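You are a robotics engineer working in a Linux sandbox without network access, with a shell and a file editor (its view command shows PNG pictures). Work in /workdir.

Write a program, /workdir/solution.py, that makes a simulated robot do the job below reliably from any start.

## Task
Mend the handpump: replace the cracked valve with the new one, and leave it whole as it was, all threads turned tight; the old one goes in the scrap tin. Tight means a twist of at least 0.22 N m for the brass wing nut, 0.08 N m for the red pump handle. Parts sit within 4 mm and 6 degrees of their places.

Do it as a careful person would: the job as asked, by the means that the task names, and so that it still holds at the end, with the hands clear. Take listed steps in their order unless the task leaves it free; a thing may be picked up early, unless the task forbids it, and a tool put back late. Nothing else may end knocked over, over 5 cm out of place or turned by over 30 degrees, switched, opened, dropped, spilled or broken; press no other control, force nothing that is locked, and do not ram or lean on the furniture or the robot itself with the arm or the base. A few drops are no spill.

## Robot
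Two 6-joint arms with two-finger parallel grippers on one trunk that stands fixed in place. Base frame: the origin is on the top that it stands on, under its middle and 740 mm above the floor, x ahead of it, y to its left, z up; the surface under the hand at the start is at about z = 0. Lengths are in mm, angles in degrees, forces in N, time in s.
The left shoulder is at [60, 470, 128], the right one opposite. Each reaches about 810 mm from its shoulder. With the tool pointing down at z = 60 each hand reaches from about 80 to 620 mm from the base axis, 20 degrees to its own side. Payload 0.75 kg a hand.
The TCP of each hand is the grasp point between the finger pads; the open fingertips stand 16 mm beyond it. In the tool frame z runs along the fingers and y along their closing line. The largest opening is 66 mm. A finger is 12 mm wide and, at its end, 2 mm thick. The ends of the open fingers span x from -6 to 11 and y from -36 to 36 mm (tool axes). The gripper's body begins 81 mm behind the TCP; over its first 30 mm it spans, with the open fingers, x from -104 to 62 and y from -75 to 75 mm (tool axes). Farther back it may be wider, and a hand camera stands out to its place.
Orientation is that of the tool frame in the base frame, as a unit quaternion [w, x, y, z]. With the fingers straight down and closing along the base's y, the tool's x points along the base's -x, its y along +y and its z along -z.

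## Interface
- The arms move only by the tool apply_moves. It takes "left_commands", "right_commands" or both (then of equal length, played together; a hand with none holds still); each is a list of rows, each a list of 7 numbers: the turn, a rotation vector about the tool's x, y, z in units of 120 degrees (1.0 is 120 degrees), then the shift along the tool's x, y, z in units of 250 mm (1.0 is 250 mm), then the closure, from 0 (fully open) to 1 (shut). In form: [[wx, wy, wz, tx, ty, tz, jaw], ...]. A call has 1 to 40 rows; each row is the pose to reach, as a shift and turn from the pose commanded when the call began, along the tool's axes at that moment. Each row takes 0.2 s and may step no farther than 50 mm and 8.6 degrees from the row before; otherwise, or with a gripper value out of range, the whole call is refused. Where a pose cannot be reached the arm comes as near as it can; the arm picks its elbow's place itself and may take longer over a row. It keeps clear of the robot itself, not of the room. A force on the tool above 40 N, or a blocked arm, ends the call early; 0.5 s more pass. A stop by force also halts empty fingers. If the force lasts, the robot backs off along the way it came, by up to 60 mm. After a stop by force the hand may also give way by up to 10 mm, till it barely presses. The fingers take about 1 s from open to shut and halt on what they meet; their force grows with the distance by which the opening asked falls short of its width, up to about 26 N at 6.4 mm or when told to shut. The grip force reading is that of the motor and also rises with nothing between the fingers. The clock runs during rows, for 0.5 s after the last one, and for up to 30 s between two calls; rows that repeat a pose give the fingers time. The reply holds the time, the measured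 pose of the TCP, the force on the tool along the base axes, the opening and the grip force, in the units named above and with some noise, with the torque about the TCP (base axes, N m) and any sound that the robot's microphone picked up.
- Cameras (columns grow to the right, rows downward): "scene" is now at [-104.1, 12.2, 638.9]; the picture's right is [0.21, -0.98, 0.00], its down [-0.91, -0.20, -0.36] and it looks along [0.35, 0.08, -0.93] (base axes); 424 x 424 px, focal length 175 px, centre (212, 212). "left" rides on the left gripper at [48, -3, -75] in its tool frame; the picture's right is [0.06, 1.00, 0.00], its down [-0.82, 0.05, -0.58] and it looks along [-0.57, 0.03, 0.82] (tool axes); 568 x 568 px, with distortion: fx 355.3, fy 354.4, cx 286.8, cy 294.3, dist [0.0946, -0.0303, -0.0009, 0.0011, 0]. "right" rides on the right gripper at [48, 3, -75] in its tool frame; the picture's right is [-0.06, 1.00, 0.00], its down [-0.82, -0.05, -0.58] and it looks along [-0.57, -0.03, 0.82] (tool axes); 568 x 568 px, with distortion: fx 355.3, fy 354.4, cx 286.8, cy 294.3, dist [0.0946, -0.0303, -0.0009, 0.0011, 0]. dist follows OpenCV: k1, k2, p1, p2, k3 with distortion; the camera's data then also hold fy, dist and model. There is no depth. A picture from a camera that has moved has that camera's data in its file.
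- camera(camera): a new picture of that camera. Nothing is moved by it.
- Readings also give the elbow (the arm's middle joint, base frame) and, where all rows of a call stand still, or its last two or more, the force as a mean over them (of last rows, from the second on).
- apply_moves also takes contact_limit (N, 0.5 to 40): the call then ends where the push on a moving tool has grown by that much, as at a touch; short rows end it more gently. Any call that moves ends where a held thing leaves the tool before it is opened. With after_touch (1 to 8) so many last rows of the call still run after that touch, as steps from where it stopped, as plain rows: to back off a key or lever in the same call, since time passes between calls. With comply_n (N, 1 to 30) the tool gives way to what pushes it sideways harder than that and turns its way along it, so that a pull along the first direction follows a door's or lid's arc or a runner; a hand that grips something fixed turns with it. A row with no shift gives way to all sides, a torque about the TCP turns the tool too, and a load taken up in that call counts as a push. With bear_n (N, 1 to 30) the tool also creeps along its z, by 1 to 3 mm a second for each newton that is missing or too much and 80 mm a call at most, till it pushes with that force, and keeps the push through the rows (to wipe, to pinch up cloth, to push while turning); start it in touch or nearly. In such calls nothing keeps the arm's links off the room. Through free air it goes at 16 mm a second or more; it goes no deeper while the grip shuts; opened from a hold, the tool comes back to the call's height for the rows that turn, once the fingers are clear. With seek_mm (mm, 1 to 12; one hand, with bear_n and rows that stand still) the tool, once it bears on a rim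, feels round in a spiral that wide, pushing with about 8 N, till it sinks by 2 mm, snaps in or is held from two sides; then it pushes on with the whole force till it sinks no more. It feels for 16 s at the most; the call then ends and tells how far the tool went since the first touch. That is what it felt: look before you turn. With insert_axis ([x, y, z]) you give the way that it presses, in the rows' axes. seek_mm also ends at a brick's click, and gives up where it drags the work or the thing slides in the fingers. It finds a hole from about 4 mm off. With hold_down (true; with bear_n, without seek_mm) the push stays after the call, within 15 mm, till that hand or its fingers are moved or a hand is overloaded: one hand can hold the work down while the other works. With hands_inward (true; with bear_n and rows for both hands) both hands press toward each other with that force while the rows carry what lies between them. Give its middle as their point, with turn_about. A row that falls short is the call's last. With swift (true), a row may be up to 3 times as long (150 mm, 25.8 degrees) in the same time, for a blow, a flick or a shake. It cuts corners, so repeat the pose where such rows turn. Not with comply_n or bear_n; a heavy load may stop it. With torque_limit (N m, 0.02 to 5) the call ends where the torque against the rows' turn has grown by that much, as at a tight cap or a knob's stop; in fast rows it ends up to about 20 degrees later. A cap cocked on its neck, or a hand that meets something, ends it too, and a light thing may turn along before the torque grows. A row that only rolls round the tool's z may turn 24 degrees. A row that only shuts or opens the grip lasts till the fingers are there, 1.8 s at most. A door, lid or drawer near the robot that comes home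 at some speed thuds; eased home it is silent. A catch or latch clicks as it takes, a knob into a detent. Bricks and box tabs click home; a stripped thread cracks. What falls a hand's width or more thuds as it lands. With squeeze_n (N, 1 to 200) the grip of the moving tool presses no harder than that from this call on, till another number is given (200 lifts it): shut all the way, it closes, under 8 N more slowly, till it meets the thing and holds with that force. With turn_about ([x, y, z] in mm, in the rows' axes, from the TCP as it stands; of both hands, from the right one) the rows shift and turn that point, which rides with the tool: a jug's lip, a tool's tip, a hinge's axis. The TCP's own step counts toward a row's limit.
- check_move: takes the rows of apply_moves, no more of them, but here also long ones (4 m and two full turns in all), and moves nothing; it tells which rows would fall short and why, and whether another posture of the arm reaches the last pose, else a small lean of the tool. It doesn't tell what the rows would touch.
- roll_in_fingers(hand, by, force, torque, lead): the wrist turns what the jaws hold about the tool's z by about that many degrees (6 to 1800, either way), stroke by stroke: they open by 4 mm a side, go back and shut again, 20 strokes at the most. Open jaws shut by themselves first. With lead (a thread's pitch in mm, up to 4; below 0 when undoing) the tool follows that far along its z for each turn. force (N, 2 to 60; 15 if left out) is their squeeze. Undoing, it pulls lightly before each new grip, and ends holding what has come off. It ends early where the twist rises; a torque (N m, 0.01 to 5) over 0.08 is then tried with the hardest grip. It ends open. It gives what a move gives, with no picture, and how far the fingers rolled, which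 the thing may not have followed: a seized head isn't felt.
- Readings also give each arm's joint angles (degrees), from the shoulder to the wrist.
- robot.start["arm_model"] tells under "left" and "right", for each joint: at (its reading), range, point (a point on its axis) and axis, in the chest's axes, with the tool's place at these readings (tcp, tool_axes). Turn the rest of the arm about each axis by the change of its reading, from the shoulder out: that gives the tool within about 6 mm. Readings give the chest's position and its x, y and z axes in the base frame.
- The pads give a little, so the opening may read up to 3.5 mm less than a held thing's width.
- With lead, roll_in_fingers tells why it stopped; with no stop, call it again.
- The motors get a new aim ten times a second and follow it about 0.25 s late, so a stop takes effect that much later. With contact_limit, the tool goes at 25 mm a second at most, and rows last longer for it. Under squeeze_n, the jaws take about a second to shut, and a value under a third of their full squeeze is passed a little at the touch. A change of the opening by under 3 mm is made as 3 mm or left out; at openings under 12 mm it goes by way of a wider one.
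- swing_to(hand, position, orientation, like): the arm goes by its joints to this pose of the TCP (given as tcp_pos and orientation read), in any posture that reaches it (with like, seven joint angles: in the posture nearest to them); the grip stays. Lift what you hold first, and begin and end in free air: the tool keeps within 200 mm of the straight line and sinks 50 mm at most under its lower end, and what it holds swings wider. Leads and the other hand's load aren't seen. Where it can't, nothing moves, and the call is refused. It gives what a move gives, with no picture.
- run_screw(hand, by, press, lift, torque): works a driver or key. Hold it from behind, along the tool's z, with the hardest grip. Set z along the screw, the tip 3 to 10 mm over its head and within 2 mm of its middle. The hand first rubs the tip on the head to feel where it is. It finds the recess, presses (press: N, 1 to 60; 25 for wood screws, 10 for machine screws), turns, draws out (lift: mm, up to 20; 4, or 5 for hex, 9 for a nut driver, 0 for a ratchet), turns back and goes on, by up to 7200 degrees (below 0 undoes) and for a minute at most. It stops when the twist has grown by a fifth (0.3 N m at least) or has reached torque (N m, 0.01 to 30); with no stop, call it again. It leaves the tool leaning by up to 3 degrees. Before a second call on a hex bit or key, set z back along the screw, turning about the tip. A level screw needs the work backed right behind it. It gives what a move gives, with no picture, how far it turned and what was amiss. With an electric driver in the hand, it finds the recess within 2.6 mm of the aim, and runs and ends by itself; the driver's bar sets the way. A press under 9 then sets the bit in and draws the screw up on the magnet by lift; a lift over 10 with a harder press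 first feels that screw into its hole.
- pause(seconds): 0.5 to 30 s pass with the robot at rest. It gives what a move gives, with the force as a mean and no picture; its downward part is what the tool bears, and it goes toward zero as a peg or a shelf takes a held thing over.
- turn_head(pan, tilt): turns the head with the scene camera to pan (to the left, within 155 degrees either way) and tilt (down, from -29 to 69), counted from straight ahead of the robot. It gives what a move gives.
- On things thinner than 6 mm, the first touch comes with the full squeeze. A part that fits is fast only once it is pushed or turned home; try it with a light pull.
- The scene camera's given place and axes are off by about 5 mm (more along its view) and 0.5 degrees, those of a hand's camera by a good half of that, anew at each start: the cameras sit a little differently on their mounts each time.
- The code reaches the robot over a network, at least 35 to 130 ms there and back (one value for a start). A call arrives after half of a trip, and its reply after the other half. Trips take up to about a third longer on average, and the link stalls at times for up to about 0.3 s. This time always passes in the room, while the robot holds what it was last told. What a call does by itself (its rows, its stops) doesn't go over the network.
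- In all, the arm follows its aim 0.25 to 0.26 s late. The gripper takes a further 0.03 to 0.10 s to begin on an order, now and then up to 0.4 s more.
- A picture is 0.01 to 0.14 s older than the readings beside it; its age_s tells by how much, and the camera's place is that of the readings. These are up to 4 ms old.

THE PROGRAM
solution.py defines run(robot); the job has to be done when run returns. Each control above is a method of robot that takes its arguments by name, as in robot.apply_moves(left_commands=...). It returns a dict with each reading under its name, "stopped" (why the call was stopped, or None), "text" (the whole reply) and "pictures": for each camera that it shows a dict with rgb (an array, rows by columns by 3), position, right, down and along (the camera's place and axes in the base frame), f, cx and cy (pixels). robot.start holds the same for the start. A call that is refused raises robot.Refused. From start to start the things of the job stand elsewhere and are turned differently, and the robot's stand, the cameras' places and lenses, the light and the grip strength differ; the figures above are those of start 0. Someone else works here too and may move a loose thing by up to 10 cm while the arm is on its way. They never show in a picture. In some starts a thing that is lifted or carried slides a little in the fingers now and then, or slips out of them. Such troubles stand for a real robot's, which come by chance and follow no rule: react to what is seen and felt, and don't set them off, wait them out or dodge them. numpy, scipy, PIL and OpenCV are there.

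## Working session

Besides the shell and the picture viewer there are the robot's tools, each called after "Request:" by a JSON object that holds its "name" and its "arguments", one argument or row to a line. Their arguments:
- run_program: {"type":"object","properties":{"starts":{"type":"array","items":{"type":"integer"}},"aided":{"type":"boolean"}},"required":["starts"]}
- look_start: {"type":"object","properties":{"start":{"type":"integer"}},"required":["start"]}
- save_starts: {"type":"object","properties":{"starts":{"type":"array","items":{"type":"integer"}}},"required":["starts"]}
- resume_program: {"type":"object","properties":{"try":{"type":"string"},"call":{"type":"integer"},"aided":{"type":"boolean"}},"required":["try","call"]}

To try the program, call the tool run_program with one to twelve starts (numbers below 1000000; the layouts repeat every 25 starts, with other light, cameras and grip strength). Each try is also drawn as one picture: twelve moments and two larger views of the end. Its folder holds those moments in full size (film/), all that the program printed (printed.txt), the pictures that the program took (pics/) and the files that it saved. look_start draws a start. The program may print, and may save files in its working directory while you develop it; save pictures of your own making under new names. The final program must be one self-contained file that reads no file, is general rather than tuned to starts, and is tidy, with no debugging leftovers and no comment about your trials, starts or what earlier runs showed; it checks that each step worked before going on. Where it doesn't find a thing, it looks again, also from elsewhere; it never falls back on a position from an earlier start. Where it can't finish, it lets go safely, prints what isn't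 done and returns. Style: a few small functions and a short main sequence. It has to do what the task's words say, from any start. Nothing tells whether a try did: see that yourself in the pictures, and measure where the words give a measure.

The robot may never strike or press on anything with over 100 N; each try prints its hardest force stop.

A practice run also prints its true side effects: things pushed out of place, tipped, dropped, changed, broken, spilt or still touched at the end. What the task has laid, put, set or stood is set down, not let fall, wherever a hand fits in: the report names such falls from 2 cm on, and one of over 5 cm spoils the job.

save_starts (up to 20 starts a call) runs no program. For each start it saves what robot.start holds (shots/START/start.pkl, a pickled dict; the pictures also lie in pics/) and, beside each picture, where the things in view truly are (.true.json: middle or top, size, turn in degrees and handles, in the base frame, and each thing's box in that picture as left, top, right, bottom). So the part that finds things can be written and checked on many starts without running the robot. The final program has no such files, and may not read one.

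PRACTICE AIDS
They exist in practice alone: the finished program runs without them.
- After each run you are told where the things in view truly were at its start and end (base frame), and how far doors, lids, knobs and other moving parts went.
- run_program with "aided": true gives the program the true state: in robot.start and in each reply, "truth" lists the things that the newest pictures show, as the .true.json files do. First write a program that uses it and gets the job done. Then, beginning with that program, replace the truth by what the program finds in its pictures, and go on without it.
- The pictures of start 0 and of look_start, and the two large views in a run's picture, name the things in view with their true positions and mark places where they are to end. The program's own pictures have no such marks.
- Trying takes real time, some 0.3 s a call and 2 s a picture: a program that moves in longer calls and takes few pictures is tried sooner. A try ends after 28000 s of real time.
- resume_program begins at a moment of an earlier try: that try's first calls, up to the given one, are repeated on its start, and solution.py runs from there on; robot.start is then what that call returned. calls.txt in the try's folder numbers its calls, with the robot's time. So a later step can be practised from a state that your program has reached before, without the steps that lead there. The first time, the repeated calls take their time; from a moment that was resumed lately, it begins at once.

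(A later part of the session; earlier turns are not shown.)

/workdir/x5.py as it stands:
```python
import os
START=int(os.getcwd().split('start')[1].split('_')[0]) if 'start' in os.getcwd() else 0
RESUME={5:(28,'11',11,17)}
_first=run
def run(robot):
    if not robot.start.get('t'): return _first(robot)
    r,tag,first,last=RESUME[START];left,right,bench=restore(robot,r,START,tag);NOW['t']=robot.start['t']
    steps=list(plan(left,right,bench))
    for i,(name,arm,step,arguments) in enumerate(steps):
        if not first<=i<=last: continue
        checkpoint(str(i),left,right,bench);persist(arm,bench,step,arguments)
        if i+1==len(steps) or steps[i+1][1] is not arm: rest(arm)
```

```bash
cd /workdir && wc -l src/*.py x5.py && cat src/a_geometry.py src/b_shapes.py
```

```text
  107 src/a_geometry.py
   82 src/b_shapes.py
  136 src/c_pictures.py
  230 src/d_arm.py
   60 src/e_parts.py
  116 src/f_looking.py
  162 src/g_handling.py
  121 src/h_nuts.py
  138 src/i_job.py
   66 src/z_dev.py
   12 x5.py
 1230 total
from functools import lru_cache

import cv2
import numpy as np
from scipy.spatial import ConvexHull

X, Y, Z = np.eye(3)
HOME = np.eye(4)


class Trouble(Exception):
    """A step that could not be done."""


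class Slipped(Trouble):
    """What a hand held has left it."""


# ---------------------------------------------------------------- geometry (mm, degrees)

def rot(v):
    return cv2.Rodrigues(np.radians(np.asarray(v, float)))[0]


def rotvec(R):
    if np.trace(R) > 2.9999:
        return np.degrees([R[2, 1] - R[1, 2], R[0, 2] - R[2, 0], R[1, 0] - R[0, 1]]) / 2
    return np.degrees(cv2.Rodrigues(np.ascontiguousarray(R))[0].ravel())


def pose(R=np.eye(3), p=(0, 0, 0)):
    T = np.eye(4)
    T[:3, :3], T[:3, 3] = R, p
    return T


def frame(axes, p):
    u, _, v = np.linalg.svd(np.transpose(axes))
    return pose(u @ v, p)


def upright(p, angle=0):
    return pose(rot(Z * angle), p)


def inv(T):
    return pose(T[:3, :3].T, -T[:3, :3].T @ T[:3, 3])


def apply(T, points):
    return np.asarray(points, float) @ T[:3, :3].T + T[:3, 3]


def nudge(x):
    """The pose of a rotation vector and a shift."""
    return pose(rot(x[:3]), x[3:])


def gap(A, B):
    """The nudge that takes pose A to pose B, in A's axes."""
    D = inv(A) @ B
    return np.r_[rotvec(D[:3, :3]), D[:3, 3]]


def carry(T):
    """The matrix that takes a nudge of frame T into the axes that T is given in."""
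    R = T[:3, :3]
    return np.block([[R, 0 * R], [np.radians(np.cross(T[:3, 3], R.T).T), R]])


def shift(T, d):
    return pose(p=d) @ T


def turn(T, angle, centre):
    """T turned about the vertical through centre."""
    R = rot(Z * angle)
    return pose(R, centre - R @ centre) @ T


def heading(angle):
    return rot(Z * angle) @ X


def yaw(T):
    return np.degrees(np.arctan2(-T[0, 1], T[1, 1]))


def tilt(T):
    return np.degrees(np.arccos(min(T[2, 2], 1)))


def wrap(angle, period=360):
    return (angle + period / 2) % period - period / 2


def between(A, B, mm, deg):
    g = gap(A, B)
    n = int(max(1, np.ceil(np.linalg.norm(g[3:]) / mm), np.ceil(np.linalg.norm(g[:3]) / deg)))
    return [A @ nudge(g * i / n) for i in range(1, n + 1)]


def tool(p, side, lean, pad=(0, 0, 0)):
    """Tool pose with its point pad at p, the wrist leaning toward the azimuth side."""
    return pose(rot(Z * side) @ rot(Y * lean) @ np.diag([1., -1, -1]), p) @ pose(p=np.negative(pad))


# ---------------------------------------------------------------- shapes

class Solid:
    """A convex body: its faces, and its edges with the two faces that meet at each."""

    def __init__(self, points, colour=""):
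        hull = ConvexHull(points)
        self.points, self.colour = hull.points[hull.vertices], colour
        self.planes = np.unique(hull.equations.round(4), axis=0)
        i, k = np.nonzero(hull.neighbors > np.arange(len(hull.neighbors))[:, None])
        faces = hull.equations[np.c_[i, hull.neighbors[i, k]]]
        ends = hull.points[hull.simplices[i[:, None], (k[:, None] + [1, 2]) % 3]]
        flatness = (faces[:, 0, :3] * faces[:, 1, :3]).sum(1)
        edge = flatness < .9999
        self.ends, self.faces, self.sharp = ends[edge], faces[edge], flatness[edge] < .5
        self.dots = np.vstack([np.linspace(a, b, 2 + int(np.linalg.norm(b - a) / 8)) for a, b in self.ends])

    def distance(self, points):
        return (points @ self.planes[:, :3].T + self.planes[:, 3]).max(1).min()

    def hides(self, eye, points):
        height, rate = self.planes @ np.r_[eye, 1] + .3, (points - eye) @ self.planes[:, :3].T
        meet = -height / np.where(rate == 0, 1e-9, rate)
        enter, leave = np.where(rate < 0, meet, 0).max(1), np.where(rate < 0, 1, meet).min(1)
        return np.maximum(enter, 0) < np.minimum(leave, 1)


def ring(r, z, x=0, y=0, slant=0, n=40):
    return [[x, y, z] + rot(Y * slant) @ heading(360 * i / n) * r for i in range(n)]


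def drum(r, low, high, colour="", y=0):
    return Solid([p for z in (low, high) for p in ring(r, z, y=y, n=40 if r > 12 else 24)], colour)


def block(x, y, low, high, colour="", r=0.):
    """A box of half sizes x and y, its edges rounded by r."""
    ball = np.array([rot(Z * a) @ rot(-Y * b) @ X for a in (0, 30, 60, 90) for b in (0, 30, 60, 90)])
    corner = [x - r, y - r, (high - low) / 2 - r] + r * ball
    return Solid(np.vstack([corner * [i, j, k] for i in (-1, 1) for j in (-1, 1) for k in (-1, 1)])
                 + Z * (low + high) / 2, colour)


def placed(T, shape):
    return [Solid(apply(T, solid.points), solid.colour) for solid in shape]


def box(xs, ys, zs):
    return Solid([[x, y, z] for x in xs for y in ys for z in zs])


@lru_cache
def fingers(width):
    sections = ((18, (-3.5, 10.5), (-.5, 4)), (-48, (-26, 26), (4, 27)))
    return [Solid([[x, s * (width / 2 + y), z] for z, xs, ys in sections for x in xs for y in ys]) for s in (-1, 1)]


HAND = [box((-22, 22), (-75, 75), (-105, -74)), box((35, 62), (-20, 20), (-100, -73)),
        box((-104, -40), (-35, 35), (-150, -93)), box((-35, 35), (-30, 30), (-240, -105))]

# Each part has its origin under its middle. The pump's frame has the studs along y and x away from the robot.
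STUD, STUD_TOP, COLLAR_TOP, PLATE_TOP, HEAD, PITCH = 60, 156.5, 40.5, 147, 24, 1.25
BASE = [block(43.75, 84, 0, 10.7, "green", 2.5), Solid(ring(39.7, 10.7) + ring(36.9, COLLAR_TOP), "green"),
        drum(4, 10.7, STUD_TOP, y=STUD), drum(4, 10.7, STUD_TOP, y=-STUD)]
BENDS = [ring(10.6, z, x, slant=a, n=16) for x, z, a in
         ((-27, 75.2, 90), (-47.6, 75.2, 90), (-59.2, 72.3, 47), (-70.6, 56, 34))]
BARREL = [drum(29, 0, 100, "green")] + [Solid(a + b, "green") for a, b in zip(BENDS, BENDS[1:])]
PLATE = [block(29, 75, 0, 12, "steel")]
HOLES = [drum(5, 11.9, 12, y=y) for y in (STUD, -STUD)]
PISTON = [drum(23, 0, HEAD), drum(5, HEAD, 150), drum(9, 150, 163, "red"), block(9, 36, 162.5, 177, "red", 4)]
WING = (8.5, 1.3), (12.3, 1.3), (19.5, 12.3), (19.6, 20.3), (17.4, 22.5), (13.3, 21.9), (8.5, 11.7)
NUT = [drum(9, 0, 12, "brass")] + [Solid([[s * r, y, z] for r, z in WING for y in (-1.7, 1.7)], "brass") for s in (-1, 1)]
KNOB = ring(10.8, 5.2) + ring(10.8, 20.2) + ring(10, 21)
VALVE, OLD_VALVE = [drum(27.8, .9, 5.2, "orange"), Solid(KNOB, "brass")], [drum(27.8, .9, 5.2), Solid(KNOB, "patina")]
TIN = [Solid([p for x in (-48, 48) for y in (-48, 48) for z in (29.5, 30) for p in ring(12, z, x, y, n=16)], "steel")]
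VALVE_SEAT, BARREL_SEAT, PLATE_SEAT, PISTON_SEAT = (upright(Z * z) for z in (30, 35, 135, 51))
BODY = BASE + placed(BARREL_SEAT, BARREL[:1])
SHELL = BODY + placed(PLATE_SEAT, [Solid(PLATE[0].points)])
PUMP = SHELL + placed(PISTON_SEAT, PISTON[1:]) + [drum(9, PLATE_TOP, PLATE_TOP + 12, "brass", y) for y in (STUD, -STUD)]

ROBOT = [drum(52, 0, 45), drum(32, 45, 400), *placed(upright([60, 0, 0]), [drum(95, 0, 90, y=y) for y in (470, -470)])]
```

```bash
cd /workdir && cat src/c_pictures.py src/d_arm.py
```

```text
# ---------------------------------------------------------------- pictures

# Hue, its spread, and the least and most saturation.
HUES = {"green": (135, 42, .2, 1), "red": (0, 12, .45, 1), "brass": (34, 21, .5, 1), "orange": (24, 13, .5, 1),
        "patina": (120, 35, .13, .45), "wood": (40, 18, .15, .5), "steel": (0, 181, 0, .15)}
NEAR, FAR = (20, 12, 8), (45, 30, 20, 12, 8)  # how many pixels off a fit looks for a colour's edge, step by step


def balance(rgb):
    """Channel gains that give the wooden top, which fills much of this picture, its own colour."""
    hue, purity, value = cv2.split(cv2.cvtColor(rgb.astype(np.float32), cv2.COLOR_RGB2HSV))
    wood = rgb[(hue > 15) & (hue < 75) & (purity > .1) & (purity < .45) & (value > np.median(value))]
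    return np.float32([1.12, 1.01, .8] / np.median(wood / wood.mean(1, keepdims=True), 0))


class Picture:
    def __init__(self, data, place, in_front, gains):
        self.place, self.in_front = place, in_front
        self.focus, self.centre = np.array([data["f"], data["fy"]]), np.array([data["cx"], data["cy"]])
        self.dist = np.array(data["dist"], float)
        self.smooth = cv2.GaussianBlur(data["rgb"].astype(np.float32) * gains, (0, 0), .7)
        hue, purity, value = cv2.split(cv2.cvtColor(self.smooth + 3, cv2.COLOR_RGB2HSV))
        masks = {name: (np.abs(wrap(hue - h)) < spread) & (least <= purity) & (purity <= most)
                 for name, (h, spread, least, most) in HUES.items()}
        masks["steel"] &= value > .35 * np.median(value)
        masks["wood"] |= data["rgb"].max(2) > 250
        self.masks = {name: cv2.GaussianBlur(np.float32(mask), (0, 0), 1.5) for name, mask in masks.items()}

    def pixels(self, T, points):
        """Where the points of a thing at pose T show."""
        p = apply(inv(self.place) @ T, points)
        x, y = np.moveaxis(p[..., :2] / np.maximum(p[..., 2:], 1), -1, 0)
        k1, k2, p1, p2, k3 = self.dist
        r = np.minimum(x * x + y * y, 1.8)
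        g = 1 + r * (k1 + r * (k2 + r * k3))
        return np.stack([x * g + 2 * p1 * x * y + p2 * (r + 2 * x * x),
                         y * g + 2 * p2 * x * y + p1 * (r + 2 * y * y)], -1) * self.focus + self.centre

    def blobs(self, colour, height, least, most):
        """Where patches of a colour lie if they are at this height; least and most bound their area in mm²."""
        _, _, stats, middles = cv2.connectedComponentsWithStats(np.uint8(self.masks[colour] > .5))
        K = np.array([[self.focus[0], 0, self.centre[0]], [0, self.focus[1], self.centre[1]], [0, 0, 1]])
        rays = np.c_[cv2.undistortPoints(middles[:, None], K, self.dist)[:, 0], np.ones(len(middles))] @ self.place[:3, :3].T
        depth = (height - self.place[2, 3]) / rays[:, 2]
        area = stats[:, 4] * (depth / self.focus[0]) ** 2
        return [self.place[:3, 3] + rays[i] * depth[i] for i in np.argsort(-area)
                if i and 0 < depth[i] < 800 and least < area[i] < most]

    def has(self, colour, T, points):
        return cv2.remap(self.masks[colour], np.float32([self.pixels(T, points)]), None, cv2.INTER_LINEAR)[0]

    def cover(self, T, shape):
        """How much of a shape at pose T lies on its own colours, from 0 to 1."""
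        return np.mean([self.has(s.colour, T, .75 * s.points + .25 * s.points.mean(0)).mean() for s in shape if s.colour])

    def shows(self, T, points, others=()):
        """Which points lie in the picture with none of the (pose, shape) others before them."""
        at = self.pixels(T, points)
        seen = ((at > 4) & (at < len(self.smooth) - 5)).all(1)
        for place, shape in [*self.in_front, *others]:
            eye, there = apply(inv(place), self.place[:3, 3]), apply(inv(place) @ T, points)
            for solid in shape:
                seen[seen] = ~solid.hides(eye, there[seen])
        return seen

    def outline(self, T, shape, others, step=4):
        """Points on a shape's visible edges, their outward normals in the picture and the colour inside."""
        eye, points, normals, colours = apply(inv(T), self.place[:3, 3]), [], [], []
        for solid in shape:
            front = solid.faces @ np.r_[eye, 1] > 0
            rim = front[:, 0] != front[:, 1]
            use = rim | front[:, 0] & solid.sharp
            ends, at = solid.ends[use], self.pixels(T, solid.ends[use])
            length = np.cumsum(np.r_[0, np.linalg.norm(at[:, 1] - at[:, 0], axis=1).clip(1e-3, 600)])
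            i, part = np.divmod(np.interp(np.arange(step / 2, length[-1], step), length, range(len(length))), 1)
            i = i.astype(int)
            along = ends[i, 1] - ends[i, 0]
            p = ends[i, 0] + along * part[:, None]
            normal = (self.pixels(T, p + along * .01) - self.pixels(T, p))[:, ::-1] * [1, -1]
            outward = (normal * (self.pixels(T, p) - self.pixels(T, solid.points.mean(0)))).sum(1)
            points.append(p)
            normals.append(normal * (np.sign(outward) / (np.linalg.norm(normal, axis=1) + 1e-12))[:, None])
            colours.append(np.where(rim[use][i], solid.colour, ""))
        points, normals, colours = map(np.concatenate, (points, normals, colours))
        seen = self.shows(T, points, [(T, shape), *others])
        return points[seen], normals[seen], colours[seen]

    def edges(self, at, normals, reach, colours=None):
        """How far along each normal the picture has an edge (given colours: where that colour ends)."""
        steps = np.arange(-reach - 1, reach + 1.1, .5 if colours is None else 1)
        line = at[:, None] + normals[:, None] * steps[:, None]

        def sample(image, rows):
            return sum(cv2.remap(image, np.float32(line + k * normals[:, None, ::-1] * [1, -1])[rows], None,
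                                 cv2.INTER_LINEAR, borderMode=cv2.BORDER_REPLICATE) for k in (-1.5, 0, 1.5)) / 3

        if colours is None:
            profile = sample(self.smooth, slice(None))
            slope = np.linalg.norm(profile[:, 2:] - profile[:, :-2], axis=2)
        else:
            slope = np.zeros((len(at), len(steps) - 2))
            for colour in set(colours) - {""}:
                profile = sample(self.masks[colour], colours == colour)
                slope[colours == colour] = 25 * (profile[:, :-2] - profile[:, 2:]).clip(0)
        before, middle, after, steps = slope[:, :-2], slope[:, 1:-1], slope[:, 2:], steps[2:-2]
        peak = middle * (middle >= after) * (middle > before)
        best = np.arange(len(at)), np.argmax(np.sqrt(peak) * np.exp(-.75 * (steps / reach) ** 2), 1)
        fine = (before - after)[best] / np.minimum((before + after - 2 * middle)[best], -1e-6) / 2
        return np.where(peak[best] > 4, steps[best[1]] + fine * (steps[1] - steps[0]), np.nan)

    def fit(self, T, shape, doubt, others=(), rough=()):
        """Lay a shape on its edges, starting at pose T, which may be off by doubt (a nudge or its covariance).

        Gives the pose, the share of the shape's edges that were found, and the covariance that they alone leave."""
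        start, prior = T, np.linalg.inv(doubt if np.ndim(doubt) == 2 else np.diag(np.square(doubt)))
        for i, reach in enumerate([*rough, 6, 4, 3, 2, 2]):
            points, normals, colours = self.outline(T, shape, others)
            if len(points) < 10:
                return start, 0, None
            at, step = self.pixels(T, points), np.zeros(6)
            miss = np.nan_to_num(self.edges(at, normals, reach, colours if i < len(rough) else None), nan=1e3)
            J = np.stack([((self.pixels(T @ nudge(e), points) - at) * normals).sum(1) * 1e3 for e in np.eye(6) * 1e-3], 1)
            for k in range(6):
                weight = 1 / (1 + ((miss - J @ step) / (reach / min(k + 1, 4))) ** 2) ** 2 / (2 + reach ** 2 / 4)
                firm = J.T @ (J * weight[:, None])
                step = np.linalg.solve(firm + prior, J.T @ (weight * miss) - prior @ gap(start, T))
            T = T @ nudge(step)
        return T, (np.abs(miss - J @ step) < 1).sum() / max(len(miss), 30), np.linalg.inv(firm + 1e-6 * np.eye(6))

    def spot(self, guesses, shape, doubt, others=(), rough=NEAR):
        """The best fit that starts from one of the guesses that lie best on the shape's colours."""
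        best = sorted(guesses, key=lambda T: -self.cover(T, shape))[:3] if len(guesses) > 3 else guesses
        return max((self.fit(T, shape, doubt, others, r) for T in best for r in ((), rough)),
                   key=lambda found: found[1], default=(HOME, 0, None))


# ---------------------------------------------------------------- the arm

HIGH = 262  # the height at which a hand clears the whole pump


class Arm:
    """One arm, in the pump's frame. Its readings are off, so it learns their error from pictures of the pump."""

    JOINTS = [0, 1, 3, 4, 5, 6]
    DOUBT = np.array([[.01, .3, .3, 2.3, 1.5, 2],        # joint offsets
                      [.001, .03, .08, .25, .25, .001],  # joint flex for each N m
                      [.25, .25, .25, 2.5, 2.5, 2.5],    # the camera on its mount
                      [.3, .3, 10, 30, 30, 1.5]])        # the pump on the top
    SOFT = np.array([0, -.11, -.2, -.6, -.6, 0])         # degrees that a joint gives way for each N m
    WAIST, STRAIGHT, REACH = 75.5, 12, 592               # the limits of the first joint, the elbow and the reach
    LEAST, MOST = np.array([[-60, -100, 20, -150, 14, -168], [74.5, 65, 172, 150, 123, 168]])  # angles that work well
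    NOISE = carry(upright(Z * 110)) @ np.diag([.01, .01, .01, .05, .05, .05]) @ carry(upright(Z * 110)).T
    reply = None  # the newest readings, of both arms

    def __init__(self, robot, name):
        self.robot, self.name, Arm.reply = robot, name, robot.start
        model, camera = robot.start["arm_model"][name], robot.start["pictures"][name]
        chest = np.array(robot.start["chest position"])
        self.at, self.point, self.axis = (np.array(model[k], float)[self.JOINTS] for k in ("at", "point", "axis"))
        self.point += chest
        self.axis /= np.linalg.norm(self.axis, axis=1)[:, None]
        self.rest = frame(model["tool_axes"], model["tcp"] + chest)
        self.mount = inv(self.read()) @ frame([camera[k] for k in ("right", "down", "along")], camera["position"])
        self.load, self.held, self.span = None, None, 0
        self.pump, self.error, self.sightings, self.gains = HOME, np.zeros((4, 6)), [], None
        self.covariance = np.diag(self.DOUBT.ravel() ** 2)
        self.command, self.jaw, self.sag, self.way = self.read(), 0., np.array([0, .35, .7, .5, .1, 0]), np.zeros(6)

    def get(self, reading):
        return self.reply[f"{self.name}_{reading}"]

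    def read(self):
        w, *v = self.get("orientation")
        angle = 2 * np.degrees(np.arctan2(np.linalg.norm(v), w))
        return pose(rot(np.array(v) / np.linalg.norm(v) * angle), self.get("tcp_pos"))

    def joints(self):
        return self.solve(self.read(), np.array(self.get("joint angles"))[self.JOINTS])

    def chain(self, q):
        """Each joint's axis and place, and the tool's pose, in the base frame."""
        T, axes, points = HOME, [], []
        for point, axis, angle in zip(self.point, self.axis, q - self.at):
            R = rot(axis * angle)
            T = T @ pose(R, point - R @ point)
            axes.append(T[:3, :3] @ axis)
            points.append(apply(T, point))
        return np.array(axes), np.array(points), T @ self.rest

    def solve(self, goal, q):
        for _ in range(40):
            axes, points, T = self.chain(q)
            miss = np.r_[3 * rotvec(goal[:3, :3] @ T[:3, :3].T), goal[:3, 3] - T[:3, 3]]
            if np.abs(miss).max() < .01:
                break
            J = np.c_[3 * axes, np.radians(np.cross(axes, T[:3, 3] - points))].T
            step = np.linalg.solve(J.T @ J + 1e-3 * np.eye(6), J.T @ miss)
            q = q + step / max(1, np.abs(step).max() / 20)
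            q[2] = max(q[2], self.STRAIGHT)
        return q

    def weight(self, q):
        """Rough torque of the arm's own weight on each joint, N m."""
        axes, points, T = self.chain(q)
        masses = (.8, points[1:3].mean(0), 1), (.7, points[3], 2), (.3, points[4], 4), (.8, apply(T, [-10, 0, -110]), 5)
        return sum((np.cross(c - points, -9.81e-3 * m * Z) * axes).sum(1) * (np.arange(6) <= j) for m, c, j in masses)

    def bend(self, q):
        return self.error[0] + self.error[1] * self.weight(q)

    def origin(self):
        return self.pump @ nudge(self.error[3])

    def here(self):
        q = self.joints()
        return inv(self.origin()) @ self.chain(q + self.bend(q))[2]

    def aim(self, goal, q):
        """Joint readings at which the tool truly stands at goal."""
        true = self.solve(self.origin() @ goal, q)
        return true - self.bend(true - self.bend(true))

    def camera(self, q):
        """The camera's pose at joint readings q, and how each error moves what it sees."""
        axes, points, T = self.chain(q + self.bend(q))
        place = inv(self.origin()) @ T @ self.mount @ nudge(self.error[2])
        twists = carry(inv(self.origin())) @ np.c_[axes, np.radians(np.cross(points, axes))].T
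        return place, np.c_[twists, twists * self.weight(q), carry(place), -np.eye(6)]

    def hand(self):
        return self.here(), fingers(self.get("grip_width"))

    def picture(self):
        data = self.robot.camera(camera=self.name)["pictures"][self.name]
        if self.gains is None:
            self.gains = balance(data["rgb"])
        return Picture(data, self.camera(self.joints())[0], [self.hand()], self.gains)

    def learn(self, picture, shape, others=()):
        """Correct the arm's error by a picture, just taken, of pump parts that are in their places."""
        J = self.camera(self.joints())[1]
        T, share, doubt = picture.spot([HOME], shape, J @ self.covariance @ J.T + 16 * self.NOISE, others, FAR)
        note("learn", self.name, share, gap(upright(Z * 110), T @ upright(Z * 110)))  # dev
        if share > .65:
            self.correct(picture, T, HOME, doubt)
        return share > .65

    def correct(self, picture, seen, true, doubt):
        """Take in that the picture shows a thing at the pose seen which truly is at true, give or take doubt."""
        q, doubt = self.joints(), carry(true) @ doubt @ carry(true).T + self.NOISE
        self.sightings.append((q, inv(picture.place) @ seen @ inv(true), np.linalg.inv(doubt)))
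        for _ in range(3):
            H = np.diag(self.DOUBT.ravel() ** -2)
            slope = H @ self.error.ravel()
            for readings, pump, trust in self.sightings:
                place, J = self.camera(readings)
                H, slope = H + J.T @ trust @ J, slope + J.T @ trust @ gap(HOME, place @ pump)
            self.error = self.error - np.linalg.solve(H, slope).reshape(4, 6)
        self.covariance = np.linalg.inv(H)
        picture.place, picture.in_front = self.camera(q)[0], [self.hand()]

    def rows(self, poses):
        return {self.name + "_commands": [[*map(float, gap(self.command, T) / np.repeat([120, 250], 3)), self.jaw] for T in poses]}

    def send(self, poses, **options):
        """Command these poses, one a row; tells why the call ended early, if it did."""
        for i in range(0, len(poses), 40):
            part = poses[i:i + 40]
            Arm.reply = self.robot.apply_moves(**self.rows(part), **options)
            self.command = part[-1]
            why = self.reply["stopped"] or next((key for key in self.reply if "out of reach" in key), None)
            if why:
                note("STOP", why[:110], S(self), tru(self.load.name, self.here()[:3, 3]) if self.load else "")  # dev
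                self.command = self.read()
                return why

    def follow(self, path, **options):
        """Go through the true poses of path, leading each joint by its sag and its friction."""
        q, poses = self.joints(), [self.command]
        for T in path:
            last, q = q, self.aim(T, q)
            self.way = np.where(np.abs(q - last) > .06, np.sign(q - last), self.way)
            weight = self.weight(q)
            led = q + self.sag + self.SOFT * weight + self.way * [.3, .09 * max(weight[1], 2), .45, .2, .12, .3]
            led[0] = min(led[0], self.WAIST + 1)
            poses += between(poses[-1], self.chain(led)[2], 45, 8.5)
        why = self.send(poses[1:], **options)
        if self.load and self.get("grip_width") < self.span - 4:
            raise Slipped(f"the {self.load.name} slipped from the {self.name} hand")
        if why and ("force on the tool" in why or "blocked" in why):
            raise Trouble(f"the {self.name} hand met something")
        if why and "left the tool" in why and len(path) > 1:
            passed = np.argmin([np.linalg.norm(gap(self.here(), T)) for T in path[:-1]])
            return self.follow(path[passed + 1:], **options)
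        return why

    def move(self, *goals, mm=30, deg=7):
        path = [self.here()]
        for goal in goals:
            path += between(path[-1], goal, mm, deg)
        self.follow(path[1:])

    def settle(self, goal, within=1.3, tries=5):
        """Learn the sag here, in free air, till the tool stands at goal."""
        for i in range(tries):
            if np.linalg.norm(self.get("force")) > 20:
                raise Trouble(f"the {self.name} hand leans on something")
            q = self.joints()
            self.sag = np.clip(self.sag + (self.aim(goal, q) - q) * (.6 if i else .9), -4, 4)
            if np.linalg.norm(gap(goal, self.here()).reshape(2, 3), axis=1).max() < within:
                break
            self.follow([goal])

    def grip(self, width):
        self.jaw = float(np.clip(1 - width / 66, 0, 1))
        self.send([self.command])
        return self.get("grip_width")

    def wrist(self, T):
        """Where the wrist stands from the shoulder with the tool at T."""
        return apply(self.origin() @ T, apply(inv(self.rest), self.point[4])) - self.point[1]

    def reaches(self, T):
        """Whether T suits the joints. The roll keeps to half a turn, so that the short way to a pose is always open."""
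        if abs(wrap(yaw(T) + 120 * np.sign(self.point[0, 1]))) > 91:
            return False
        q = self.aim(T, np.array([50., -10, 110, 0, 70, -70]))
        return np.all((self.LEAST < q) & (q < self.MOST))

    def may_go(self, T):
        """Whether the robot itself finds the way down to T clear of its body."""
        poses = [self.chain(self.aim(G, self.joints()))[2] for G in (self.over(T, HIGH), T)]
        return self.reaches(T) and "every row is in reach" in self.robot.check_move(**self.rows(poses))["text"]

    def over(self, T, height):
        """T raised toward height, as far as the arm reaches."""
        x, y, z = self.wrist(T)
        return shift(T, Z * max(min(height - T[2, 3], np.sqrt(max(self.REACH ** 2 - x * x - y * y, 0)) - z), 0))

    def rise(self, height=HIGH):
        top = self.over(self.here(), height)
        if top[2, 3] > self.here()[2, 3] + 5:
            self.move(top, mm=9 if self.load else 15)

    def travel(self, goal, height=HIGH):
        """Go up to height, across, and down to goal."""
        path = [self.over(T, height) for T in between(self.here(), goal, 20 if self.load else 30, 7)]
        self.rise(height)
        self.follow(path)
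        if path[-1][2, 3] > goal[2, 3] + 100:
            self.settle(path[-1], 3, 2)
        if path[-1][2, 3] > goal[2, 3]:
            self.move(goal, mm=20)
        if np.linalg.norm(gap(goal, self.here())) > 35:
            raise Trouble(f"the {self.name} arm was held up")

    def view(self, target, side, lean, distance):
        """The tool pose at which the camera has target in the middle of its picture."""
        return tool(target, side, lean, apply(self.mount, Z * distance))

    def look(self, *view):
        self.move(self.view(*view))
        return self.picture()
```

```bash
cd /workdir && cat src/e_parts.py src/f_looking.py src/g_handling.py
```

```text
# ---------------------------------------------------------------- the things on the top

class Part:
    """A loose thing with its last known pose, and its seat among the pump parts around. It looks the same after a
    turn by period. Each hold is a tool pose in the part's frame, the part's width there and a mark against that hold."""

    def __init__(self, name, shape, period, seat=None, around=BASE, holds=(), opening=52, more=()):
        self.name, self.shape, self.period, self.holds, self.opening = name, shape, period, holds, opening
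        self.seat, self.pose, self.around = seat, seat, around
        self.bulk = Solid(np.vstack([solid.points for solid in [*shape, *more]]))

    def turns(self, T, step):
        return [T @ upright([0, 0, 0], a) for a in range(0, self.period, step)]

    def over_seat(self):
        return np.linalg.norm((self.pose - self.seat)[:2, 3]) < 10

    def in_seat(self, T):
        return np.linalg.norm((T - self.seat)[:3, 3]) < 2.5 and tilt(T) < 4


def nut_hold(nut, side):
    """The hold on a nut from this side, a multiple of 90 degrees from its wings: by the wing tips or by the hub."""
    if round((yaw(nut) - side) / 90) % 2:
        return tool(nut[:3, 3] + Z * 15.5, side, 48, (3, 0, 8)), 38.8, 15
    return tool(nut[:3, 3] + Z * 10.5, side, 48, (3.5, 0, 11)), 16.8, 0


def handle_hold(side):
    return tool(Z * 169, side, 55, (3.5, 0, 6)), 17.2, abs(wrap(side - 90, 180)) / 3


def knob_holds(lean, mark=0):
    return [(tool(Z * 14, side, lean, (3.5, 0, 11)), 20.5, mark) for side in range(0, 360, 10)]


class Bench:
    """What is known to stand on the top, and pictures that show where it is bare."""

    def __init__(self, robot_base):
        self.nuts = {name: Part(f"{name} wing nut", NUT, 180, upright([0, y, PLATE_TOP], 90), SHELL,
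                                [nut_hold(HOME, side) for side in (0, 90, 180, 270)]) for name, y in (("left", STUD), ("right", -STUD))}
        self.piston = Part("piston", PISTON, 180, PISTON_SEAT, SHELL, [handle_hold(side + skew) for side in (90, -90) for skew in (0, 25, -25)],
                           60, [drum(80, HEAD, HEAD + 12)])
        self.plate = Part("plate", PLATE + HOLES, 180, PLATE_SEAT, BODY)
        self.barrel = Part("barrel", BARREL, 360, BARREL_SEAT, BASE, [(tool(Z * 91, 55, 21, (3.5, 0, 8)), 57, 0)], 66)
        self.old = Part("cracked valve", OLD_VALVE, 1, VALVE_SEAT, BASE, knob_holds(27) + knob_holds(42, 12), 40)
        self.new = Part("new valve", VALVE, 1, VALVE_SEAT, BASE, self.old.holds, 40)
        self.tin = Part("scrap tin", TIN, 90, more=[drum(60, 0, 1)])
        self.parts = [*self.nuts.values(), self.piston, self.barrel, self.old, self.new, self.tin]
        self.fixed, self.pictures = np.vstack([solid.dots for solid in BASE + placed(robot_base, ROBOT)]), []

    def dots(self, but):
        return np.vstack([self.fixed] + [apply(p.pose, p.bulk.dots) for p in self.parts if p is not but])

    def cluttered(self, points):
        """How much of the top under these points was never seen bare, from 0 to 1."""
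        return 1 - np.max([picture.has("wood", HOME, points * [1, 1, 0]) for picture in self.pictures], 0).mean()


# ---------------------------------------------------------------- looking

REST = {"left": tool((0, 250, 300), 45, 10), "right": tool((170, -480, 300), -60, 10)}

# Views of the pump: side, lean, distance and the height looked at.
VIEWS = {"left": [(50, 15, 320, 130), (90, 45, 300, 80), (90, 55, 210, 80), (70, 35, 240, 130), (70, 15, 210, 130),
                  (10, 0, 260, 130), (-20, 15, 190, 130)],
         "right": [(-55, 10, 320, 130), (-85, 45, 260, 130), (-70, 55, 220, 80), (-40, 55, 260, 80),
                   (-55, 20, 210, 130), (-25, 15, 210, 130)]}

# High views of the top: the point looked at, side and lean.
LOOKOUTS = {"left": [((-40, 160, 0), 30, -10), ((130, -20, 0), 70, -18), ((-70, 40, 0), 60, -5), ((60, 200, 0), 70, -15),
                     ((-110, 220, 0), 0, -5), ((130, -150, 0), 110, 0)],
            "right": [((-40, -290, 0), -25, -10), ((140, -160, 0), -60, -15), ((260, -330, 0), -110, -15),
                      ((-70, -260, 0), -50, 0), ((0, -380, 0), -10, -15)]}


def rest(arm):
    arm.travel(REST[arm.name])


def find_pump(arm):
    """Look over the middle of the top for the red handle on its green body."""
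    for target in ([160, 60, 130], [200, 140, 130], [200, -40, 130], [300, 60, 130]):
        picture = arm.look(target, 50, 10, 380)
        guesses = [upright(p * [1, 1, 0], a) for p in picture.blobs("red", 220, 400, 4000) for a in range(-90, 90, 10)]
        T, share, doubt = picture.spot(guesses, PUMP, [3, 3, 10, 15, 15, 15], rough=FAR)
        note("find_pump", len(guesses), share, P(T))  # dev
        if share > .65:
            arm.pump = upright(T[:3, 3] * [1, 1, 0], yaw(T))
            return arm.correct(picture, T, HOME, doubt)
    raise Trouble("the pump was not found")


def calibrate(arm):
    seen = sum(arm.learn(arm.look(Z * height, *view), PUMP) for *view, height in VIEWS[arm.name])
    note("calibrated", arm.name, seen, arm.error.ravel(), P(arm.origin()))  # dev
    if seen < 4:
        raise Trouble(f"the {arm.name} hand cannot see the pump well enough")


def locate(picture, part, expected, doubt, others=()):
    """The pose of a part that should be about where expected, if the picture shows it. Nuts and handle may have spun."""
    others = [*others, (HOME, part.around)]
    T, share, _ = picture.spot([expected], part.shape, doubt, others)
    spins = [shift(G, Z * up) for G in part.turns(expected, 10) for up in (0, -2, 2)] if part.period == 180 else []
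    for guesses in spins, *([shift(expected, d)] for d in np.r_[np.eye(3), -np.eye(3)] * doubt[3:] * 3):
        if share < .8:
            other, its_share, _ = picture.spot(guesses, part.shape, doubt, others)
            if its_share > share + .06:
                T, share = other, its_share
    note("see", part.name, share, gap(expected, T), P(T), tru(part.name, T[:3, 3]))  # dev
    spun = yaw(inv(expected) @ T)
    return T @ upright([0, 0, 0], wrap(spun, part.period) - spun) if share > .5 else None


def see(arm, part, others=(), doubt=(1, 1, 15, 4, 4, 1)):
    """Measure a part that should stand about where it was; tells whether it is there."""
    T = locate(arm.picture(), part, part.pose, doubt, others)
    if T is not None:
        part.pose = upright(T[:3, 3], yaw(T))
    return T is not None


def see_load(arm, picture=None, others=()):
    """Measure how the held part lies in the fingers; tells whether it could be seen."""
    T = locate(picture or arm.picture(), arm.load, arm.here() @ arm.held, (4, 4, 8, 2, 2, 3), others)
    if T is not None:
        arm.held = inv(arm.here()) @ T
    return T is not None


def spot_on_top(picture, part):
    """Where a picture shows the part standing on the top, if it does."""
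    solid = max((solid for solid in part.shape if solid.colour), key=lambda solid: np.ptp(solid.points, axis=0)[:2].prod())
    area = np.sort(np.ptp(solid.points, axis=0))[1:].prod()
    best, place = .7, None
    for blob in picture.blobs(solid.colour, solid.points[:, 2].mean(), area / 5, area * 4)[:6]:
        T, share, _ = picture.spot(part.turns(upright(blob * [1, 1, 0]), 15), part.shape, [1, 1, 15, 15, 15, 3], rough=FAR)
        note("spot", part.name, share, picture.cover(T, part.shape), picture.shows(T, part.bulk.dots).mean(), P(T), tru(part.name, T[:3, 3]))  # dev
        if share > best and picture.cover(T, part.shape) > .4 and picture.shows(T, part.bulk.dots).mean() > .7:
            best, place = share, upright(T[:3, 3] * [1, 1, 0], yaw(T))
    return place


def look_out(arm, lookout):
    arm.travel(arm.view(*lookout, 390))
    return arm.picture()


def find(arm, part, pictures=None):
    """Look for a part all over this hand's side of the top, first near where it was."""
    for picture in pictures or (look_out(arm, lookout) for lookout in
                                sorted(LOOKOUTS[arm.name], key=lambda view: np.linalg.norm(view[0] - part.pose[:3, 3]))):
        T = spot_on_top(picture, part)
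        if T is not None:
            part.pose = T
            return
    raise Trouble(f"the {part.name} was not found")


def survey(left, right):
    """Learn where the pump, the new valve and the tin are, and how each arm errs."""
    find_pump(left)
    calibrate(left)
    bench, right.pump = Bench(inv(left.origin())), left.origin()
    for arm, part in ((left, bench.new), (right, bench.tin)):
        if arm is right:
            calibrate(right)
        pictures = [look_out(arm, lookout) for lookout in LOOKOUTS[arm.name]]
        bench.pictures += pictures
        find(arm, part, pictures)
        rest(arm)
    return bench


# ---------------------------------------------------------------- taking, carrying and setting down

UNDERSIDE = np.array([[x, y, z] for x, z in ((20, -30), (30, -55), (60, -75), (60, -100)) for y in range(-60, 61, 20)])


def room(arm, T, opening, dots):
    """How far the hand at T stays from the dots."""
    near = apply(inv(T), dots)
    return min(22, *(solid.distance(near) for solid in HAND + fingers(opening))) if arm.reaches(T) else -99


def comfort(arm, bench, T, opening, dots):
    """Room counts most; then a bare top under the hand, and a wrist near the robot."""
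    return room(arm, T, opening, dots) - 20 * bench.cluttered(apply(T, UNDERSIDE)) - arm.wrist(T)[0] / 100


def first_in_reach(arm, choices, tool_pose, score):
    """The choice with the best score at which the arm can stand."""
    for choice in sorted(choices, key=score, reverse=True)[:12]:
        if arm.may_go(tool_pose(choice)):
            return choice
    raise Trouble(f"the {arm.name} hand has no way there")


def close_on(arm, part, hold, width, hover):
    """From hover go to the pose hold and grip; tells whether the part, which is this wide, is in the fingers."""
    arm.move(hover)
    arm.settle(hover, 2)
    arm.move(hold, mm=10)
    arm.settle(hold, 1.8, 3)
    before = gap(hold, arm.here())  # dev
    arm.span = arm.grip(0)
    note("grip", part.name, width, before, S(arm))  # dev
    if abs(arm.span - width) < 3:
        arm.load, arm.held = part, inv(arm.here()) @ part.pose
        arm.held[1, 3] = 0
    else:
        arm.grip(part.opening)
    return arm.load is part


def let_go(arm):
    part, arm.load = arm.load, None
    T = arm.here() @ arm.held
    part.pose = upright(T[:3, 3], yaw(T))
    arm.grip(part.opening)


def take(arm, bench, part):
    """Grip a part by the hold that leaves the most room, wherever it has got to."""
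    for _ in range(6):
        if arm.load is part:
            return see_load(arm)
        dots, expected = bench.dots(part), part.pose
        arm.rise()
        hold, width, _ = first_in_reach(arm, part.holds, lambda h: expected @ h[0],
                                        lambda h: comfort(arm, bench, expected @ h[0], part.opening, dots) - h[2])
        note("take", part.name, room(arm, expected @ hold, part.opening, dots), H(expected @ hold))  # dev
        if room(arm, expected @ hold, part.opening, dots) < -8:
            raise Trouble(f"the {arm.name} hand cannot get at the {part.name}")
        arm.grip(part.opening)
        arm.travel(shift(expected @ hold, Z * 30))
        if not see(arm, part):
            find(arm, part)
        elif np.linalg.norm(gap(expected, part.pose)) < 15:
            close_on(arm, part, part.pose @ hold, width, shift(part.pose @ hold, Z * 15))
    raise Trouble(f"the {part.name} could not be gripped")


def bring(arm, T):
    """Carry the held part to pose T, with its foot above the studs on the way."""
    goal = T @ inv(arm.held)
    arm.travel(goal, max(HIGH, STUD_TOP + 22 + goal[2, 3] - T[2, 3]))
    arm.settle(goal, 2)
    see_load(arm)


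def lower(arm, most):
    """Go straight down, by most at most, till the held part stands on something; gives the part's pose."""
    start = arm.here()
    for down in np.arange(2, most + 7, 2):
        arm.move(shift(start, -Z * down))
        note("  down", down, gap(start, arm.here()) @ carry(pose(start[:3, :3])).T, arm.get("force"))  # dev
        if arm.get("force")[2] > 5 or down - (start[2, 3] - arm.here()[2, 3]) > 7:
            arm.move(shift(arm.here(), -Z))
            break
    return arm.here() @ arm.held


def facing(arm, spots, sides):
    """The poses of the held part, upright at these spots, at which the wrist leans toward these sides."""
    x, y, _ = -inv(arm.held)[:3, 2]
    return [upright([*spot, 0][:3], side - np.degrees(np.arctan2(y, x))) for spot in spots for side in sides]


def best_place(arm, bench, spots, sides):
    """Of the poses at these spots, the one that leaves the most room and lies best on the bare top."""
    part, dots = arm.load, bench.dots(arm.load)
    return first_in_reach(arm, facing(arm, spots, sides), lambda T: T @ inv(arm.held), lambda T: min(
        comfort(arm, bench, T @ inv(arm.held), part.opening, dots), part.bulk.distance(apply(inv(T), dots)))
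        - 40 * bench.cluttered(apply(T, 1.2 * part.bulk.dots)))


def set_down(arm, place):
    """Stand the held part at a place just under it, and see that it stands."""
    part = arm.load
    arm.move(shift(place, Z * 6) @ inv(arm.held), mm=8)
    lower(arm, 20)
    let_go(arm)
    part.pose[2, 3] = place[2, 3]
    arm.move(shift(arm.here(), Z * 30), mm=10)
    if not see(arm, part):
        raise Trouble(f"the {part.name} does not stand where it was put")


def put_aside(arm, bench, part, spots, sides):
    take(arm, bench, part)
    place = best_place(arm, bench, spots, sides)
    note("place", part.name, P(place), bench.cluttered(apply(place, 1.2 * part.bulk.dots)), H(place @ inv(arm.held)))  # dev
    bring(arm, shift(place, Z * 20))
    set_down(arm, place)


def line_up(arm, goal, eye):
    """Hold the held part at goal, as the camera of the arm eye sees it among the pump parts around its seat."""
    for _ in range(4):
        picture, hand = eye.picture(), [arm.hand()]
        eye.learn(picture, arm.load.around, hand + [(arm.here() @ arm.held, arm.load.shape)])
        if not see_load(arm, picture, hand):
            raise Trouble(f"the {arm.load.name} cannot be seen in the hand")
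        note("  line_up", gap(goal, arm.here() @ arm.held))  # dev
        if np.abs(gap(goal, arm.here() @ arm.held) / [1, 1, 1, .6, .6, 1.5]).max() < 1:
            return
        arm.move(goal @ inv(arm.held), mm=5, deg=3)
        arm.settle(goal @ inv(arm.held), .6, 8)
    if np.abs(gap(goal, arm.here() @ arm.held)).max() > 3:
        raise Trouble(f"the {arm.load.name} does not line up")


def insert(arm, seat, mouth, eye):
    """Lower the held part into its seat, whose mouth is at this height; where it catches, try a little beside."""
    part, depth = arm.load, mouth + 3 - seat[2, 3]
    for aside in ((0, 0), (0, 0), (0, 0), (0, -1), (0, 1), (1, 0), (-1, 0), (0, 0)):
        line_up(arm, shift(seat, [*aside, depth]), eye)
        above, reached = arm.here(), lower(arm, depth)
        reached[2, 3] = max(reached[2, 3], seat[2, 3])
        seen = locate(eye.picture(), part, reached, (2, 2, 3, 2, 2, 2), [arm.hand()])
        note("insert", part.name, aside, P(reached), tru(part.name, reached[:3, 3]))  # dev
        if seen is not None and part.in_seat(seen):
            return
        arm.move(shift(above, Z * 5), mm=5)
    raise Trouble(f"the {part.name} does not go into its seat")


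def leave_seated(arm, eye):
    """Let go of the part just fitted, and see that it stays in its seat."""
    part = arm.load
    let_go(arm)
    if not (see(eye, part, [arm.hand()]) and part.in_seat(part.pose)):
        raise Trouble(f"the {part.name} is not in its seat")
```

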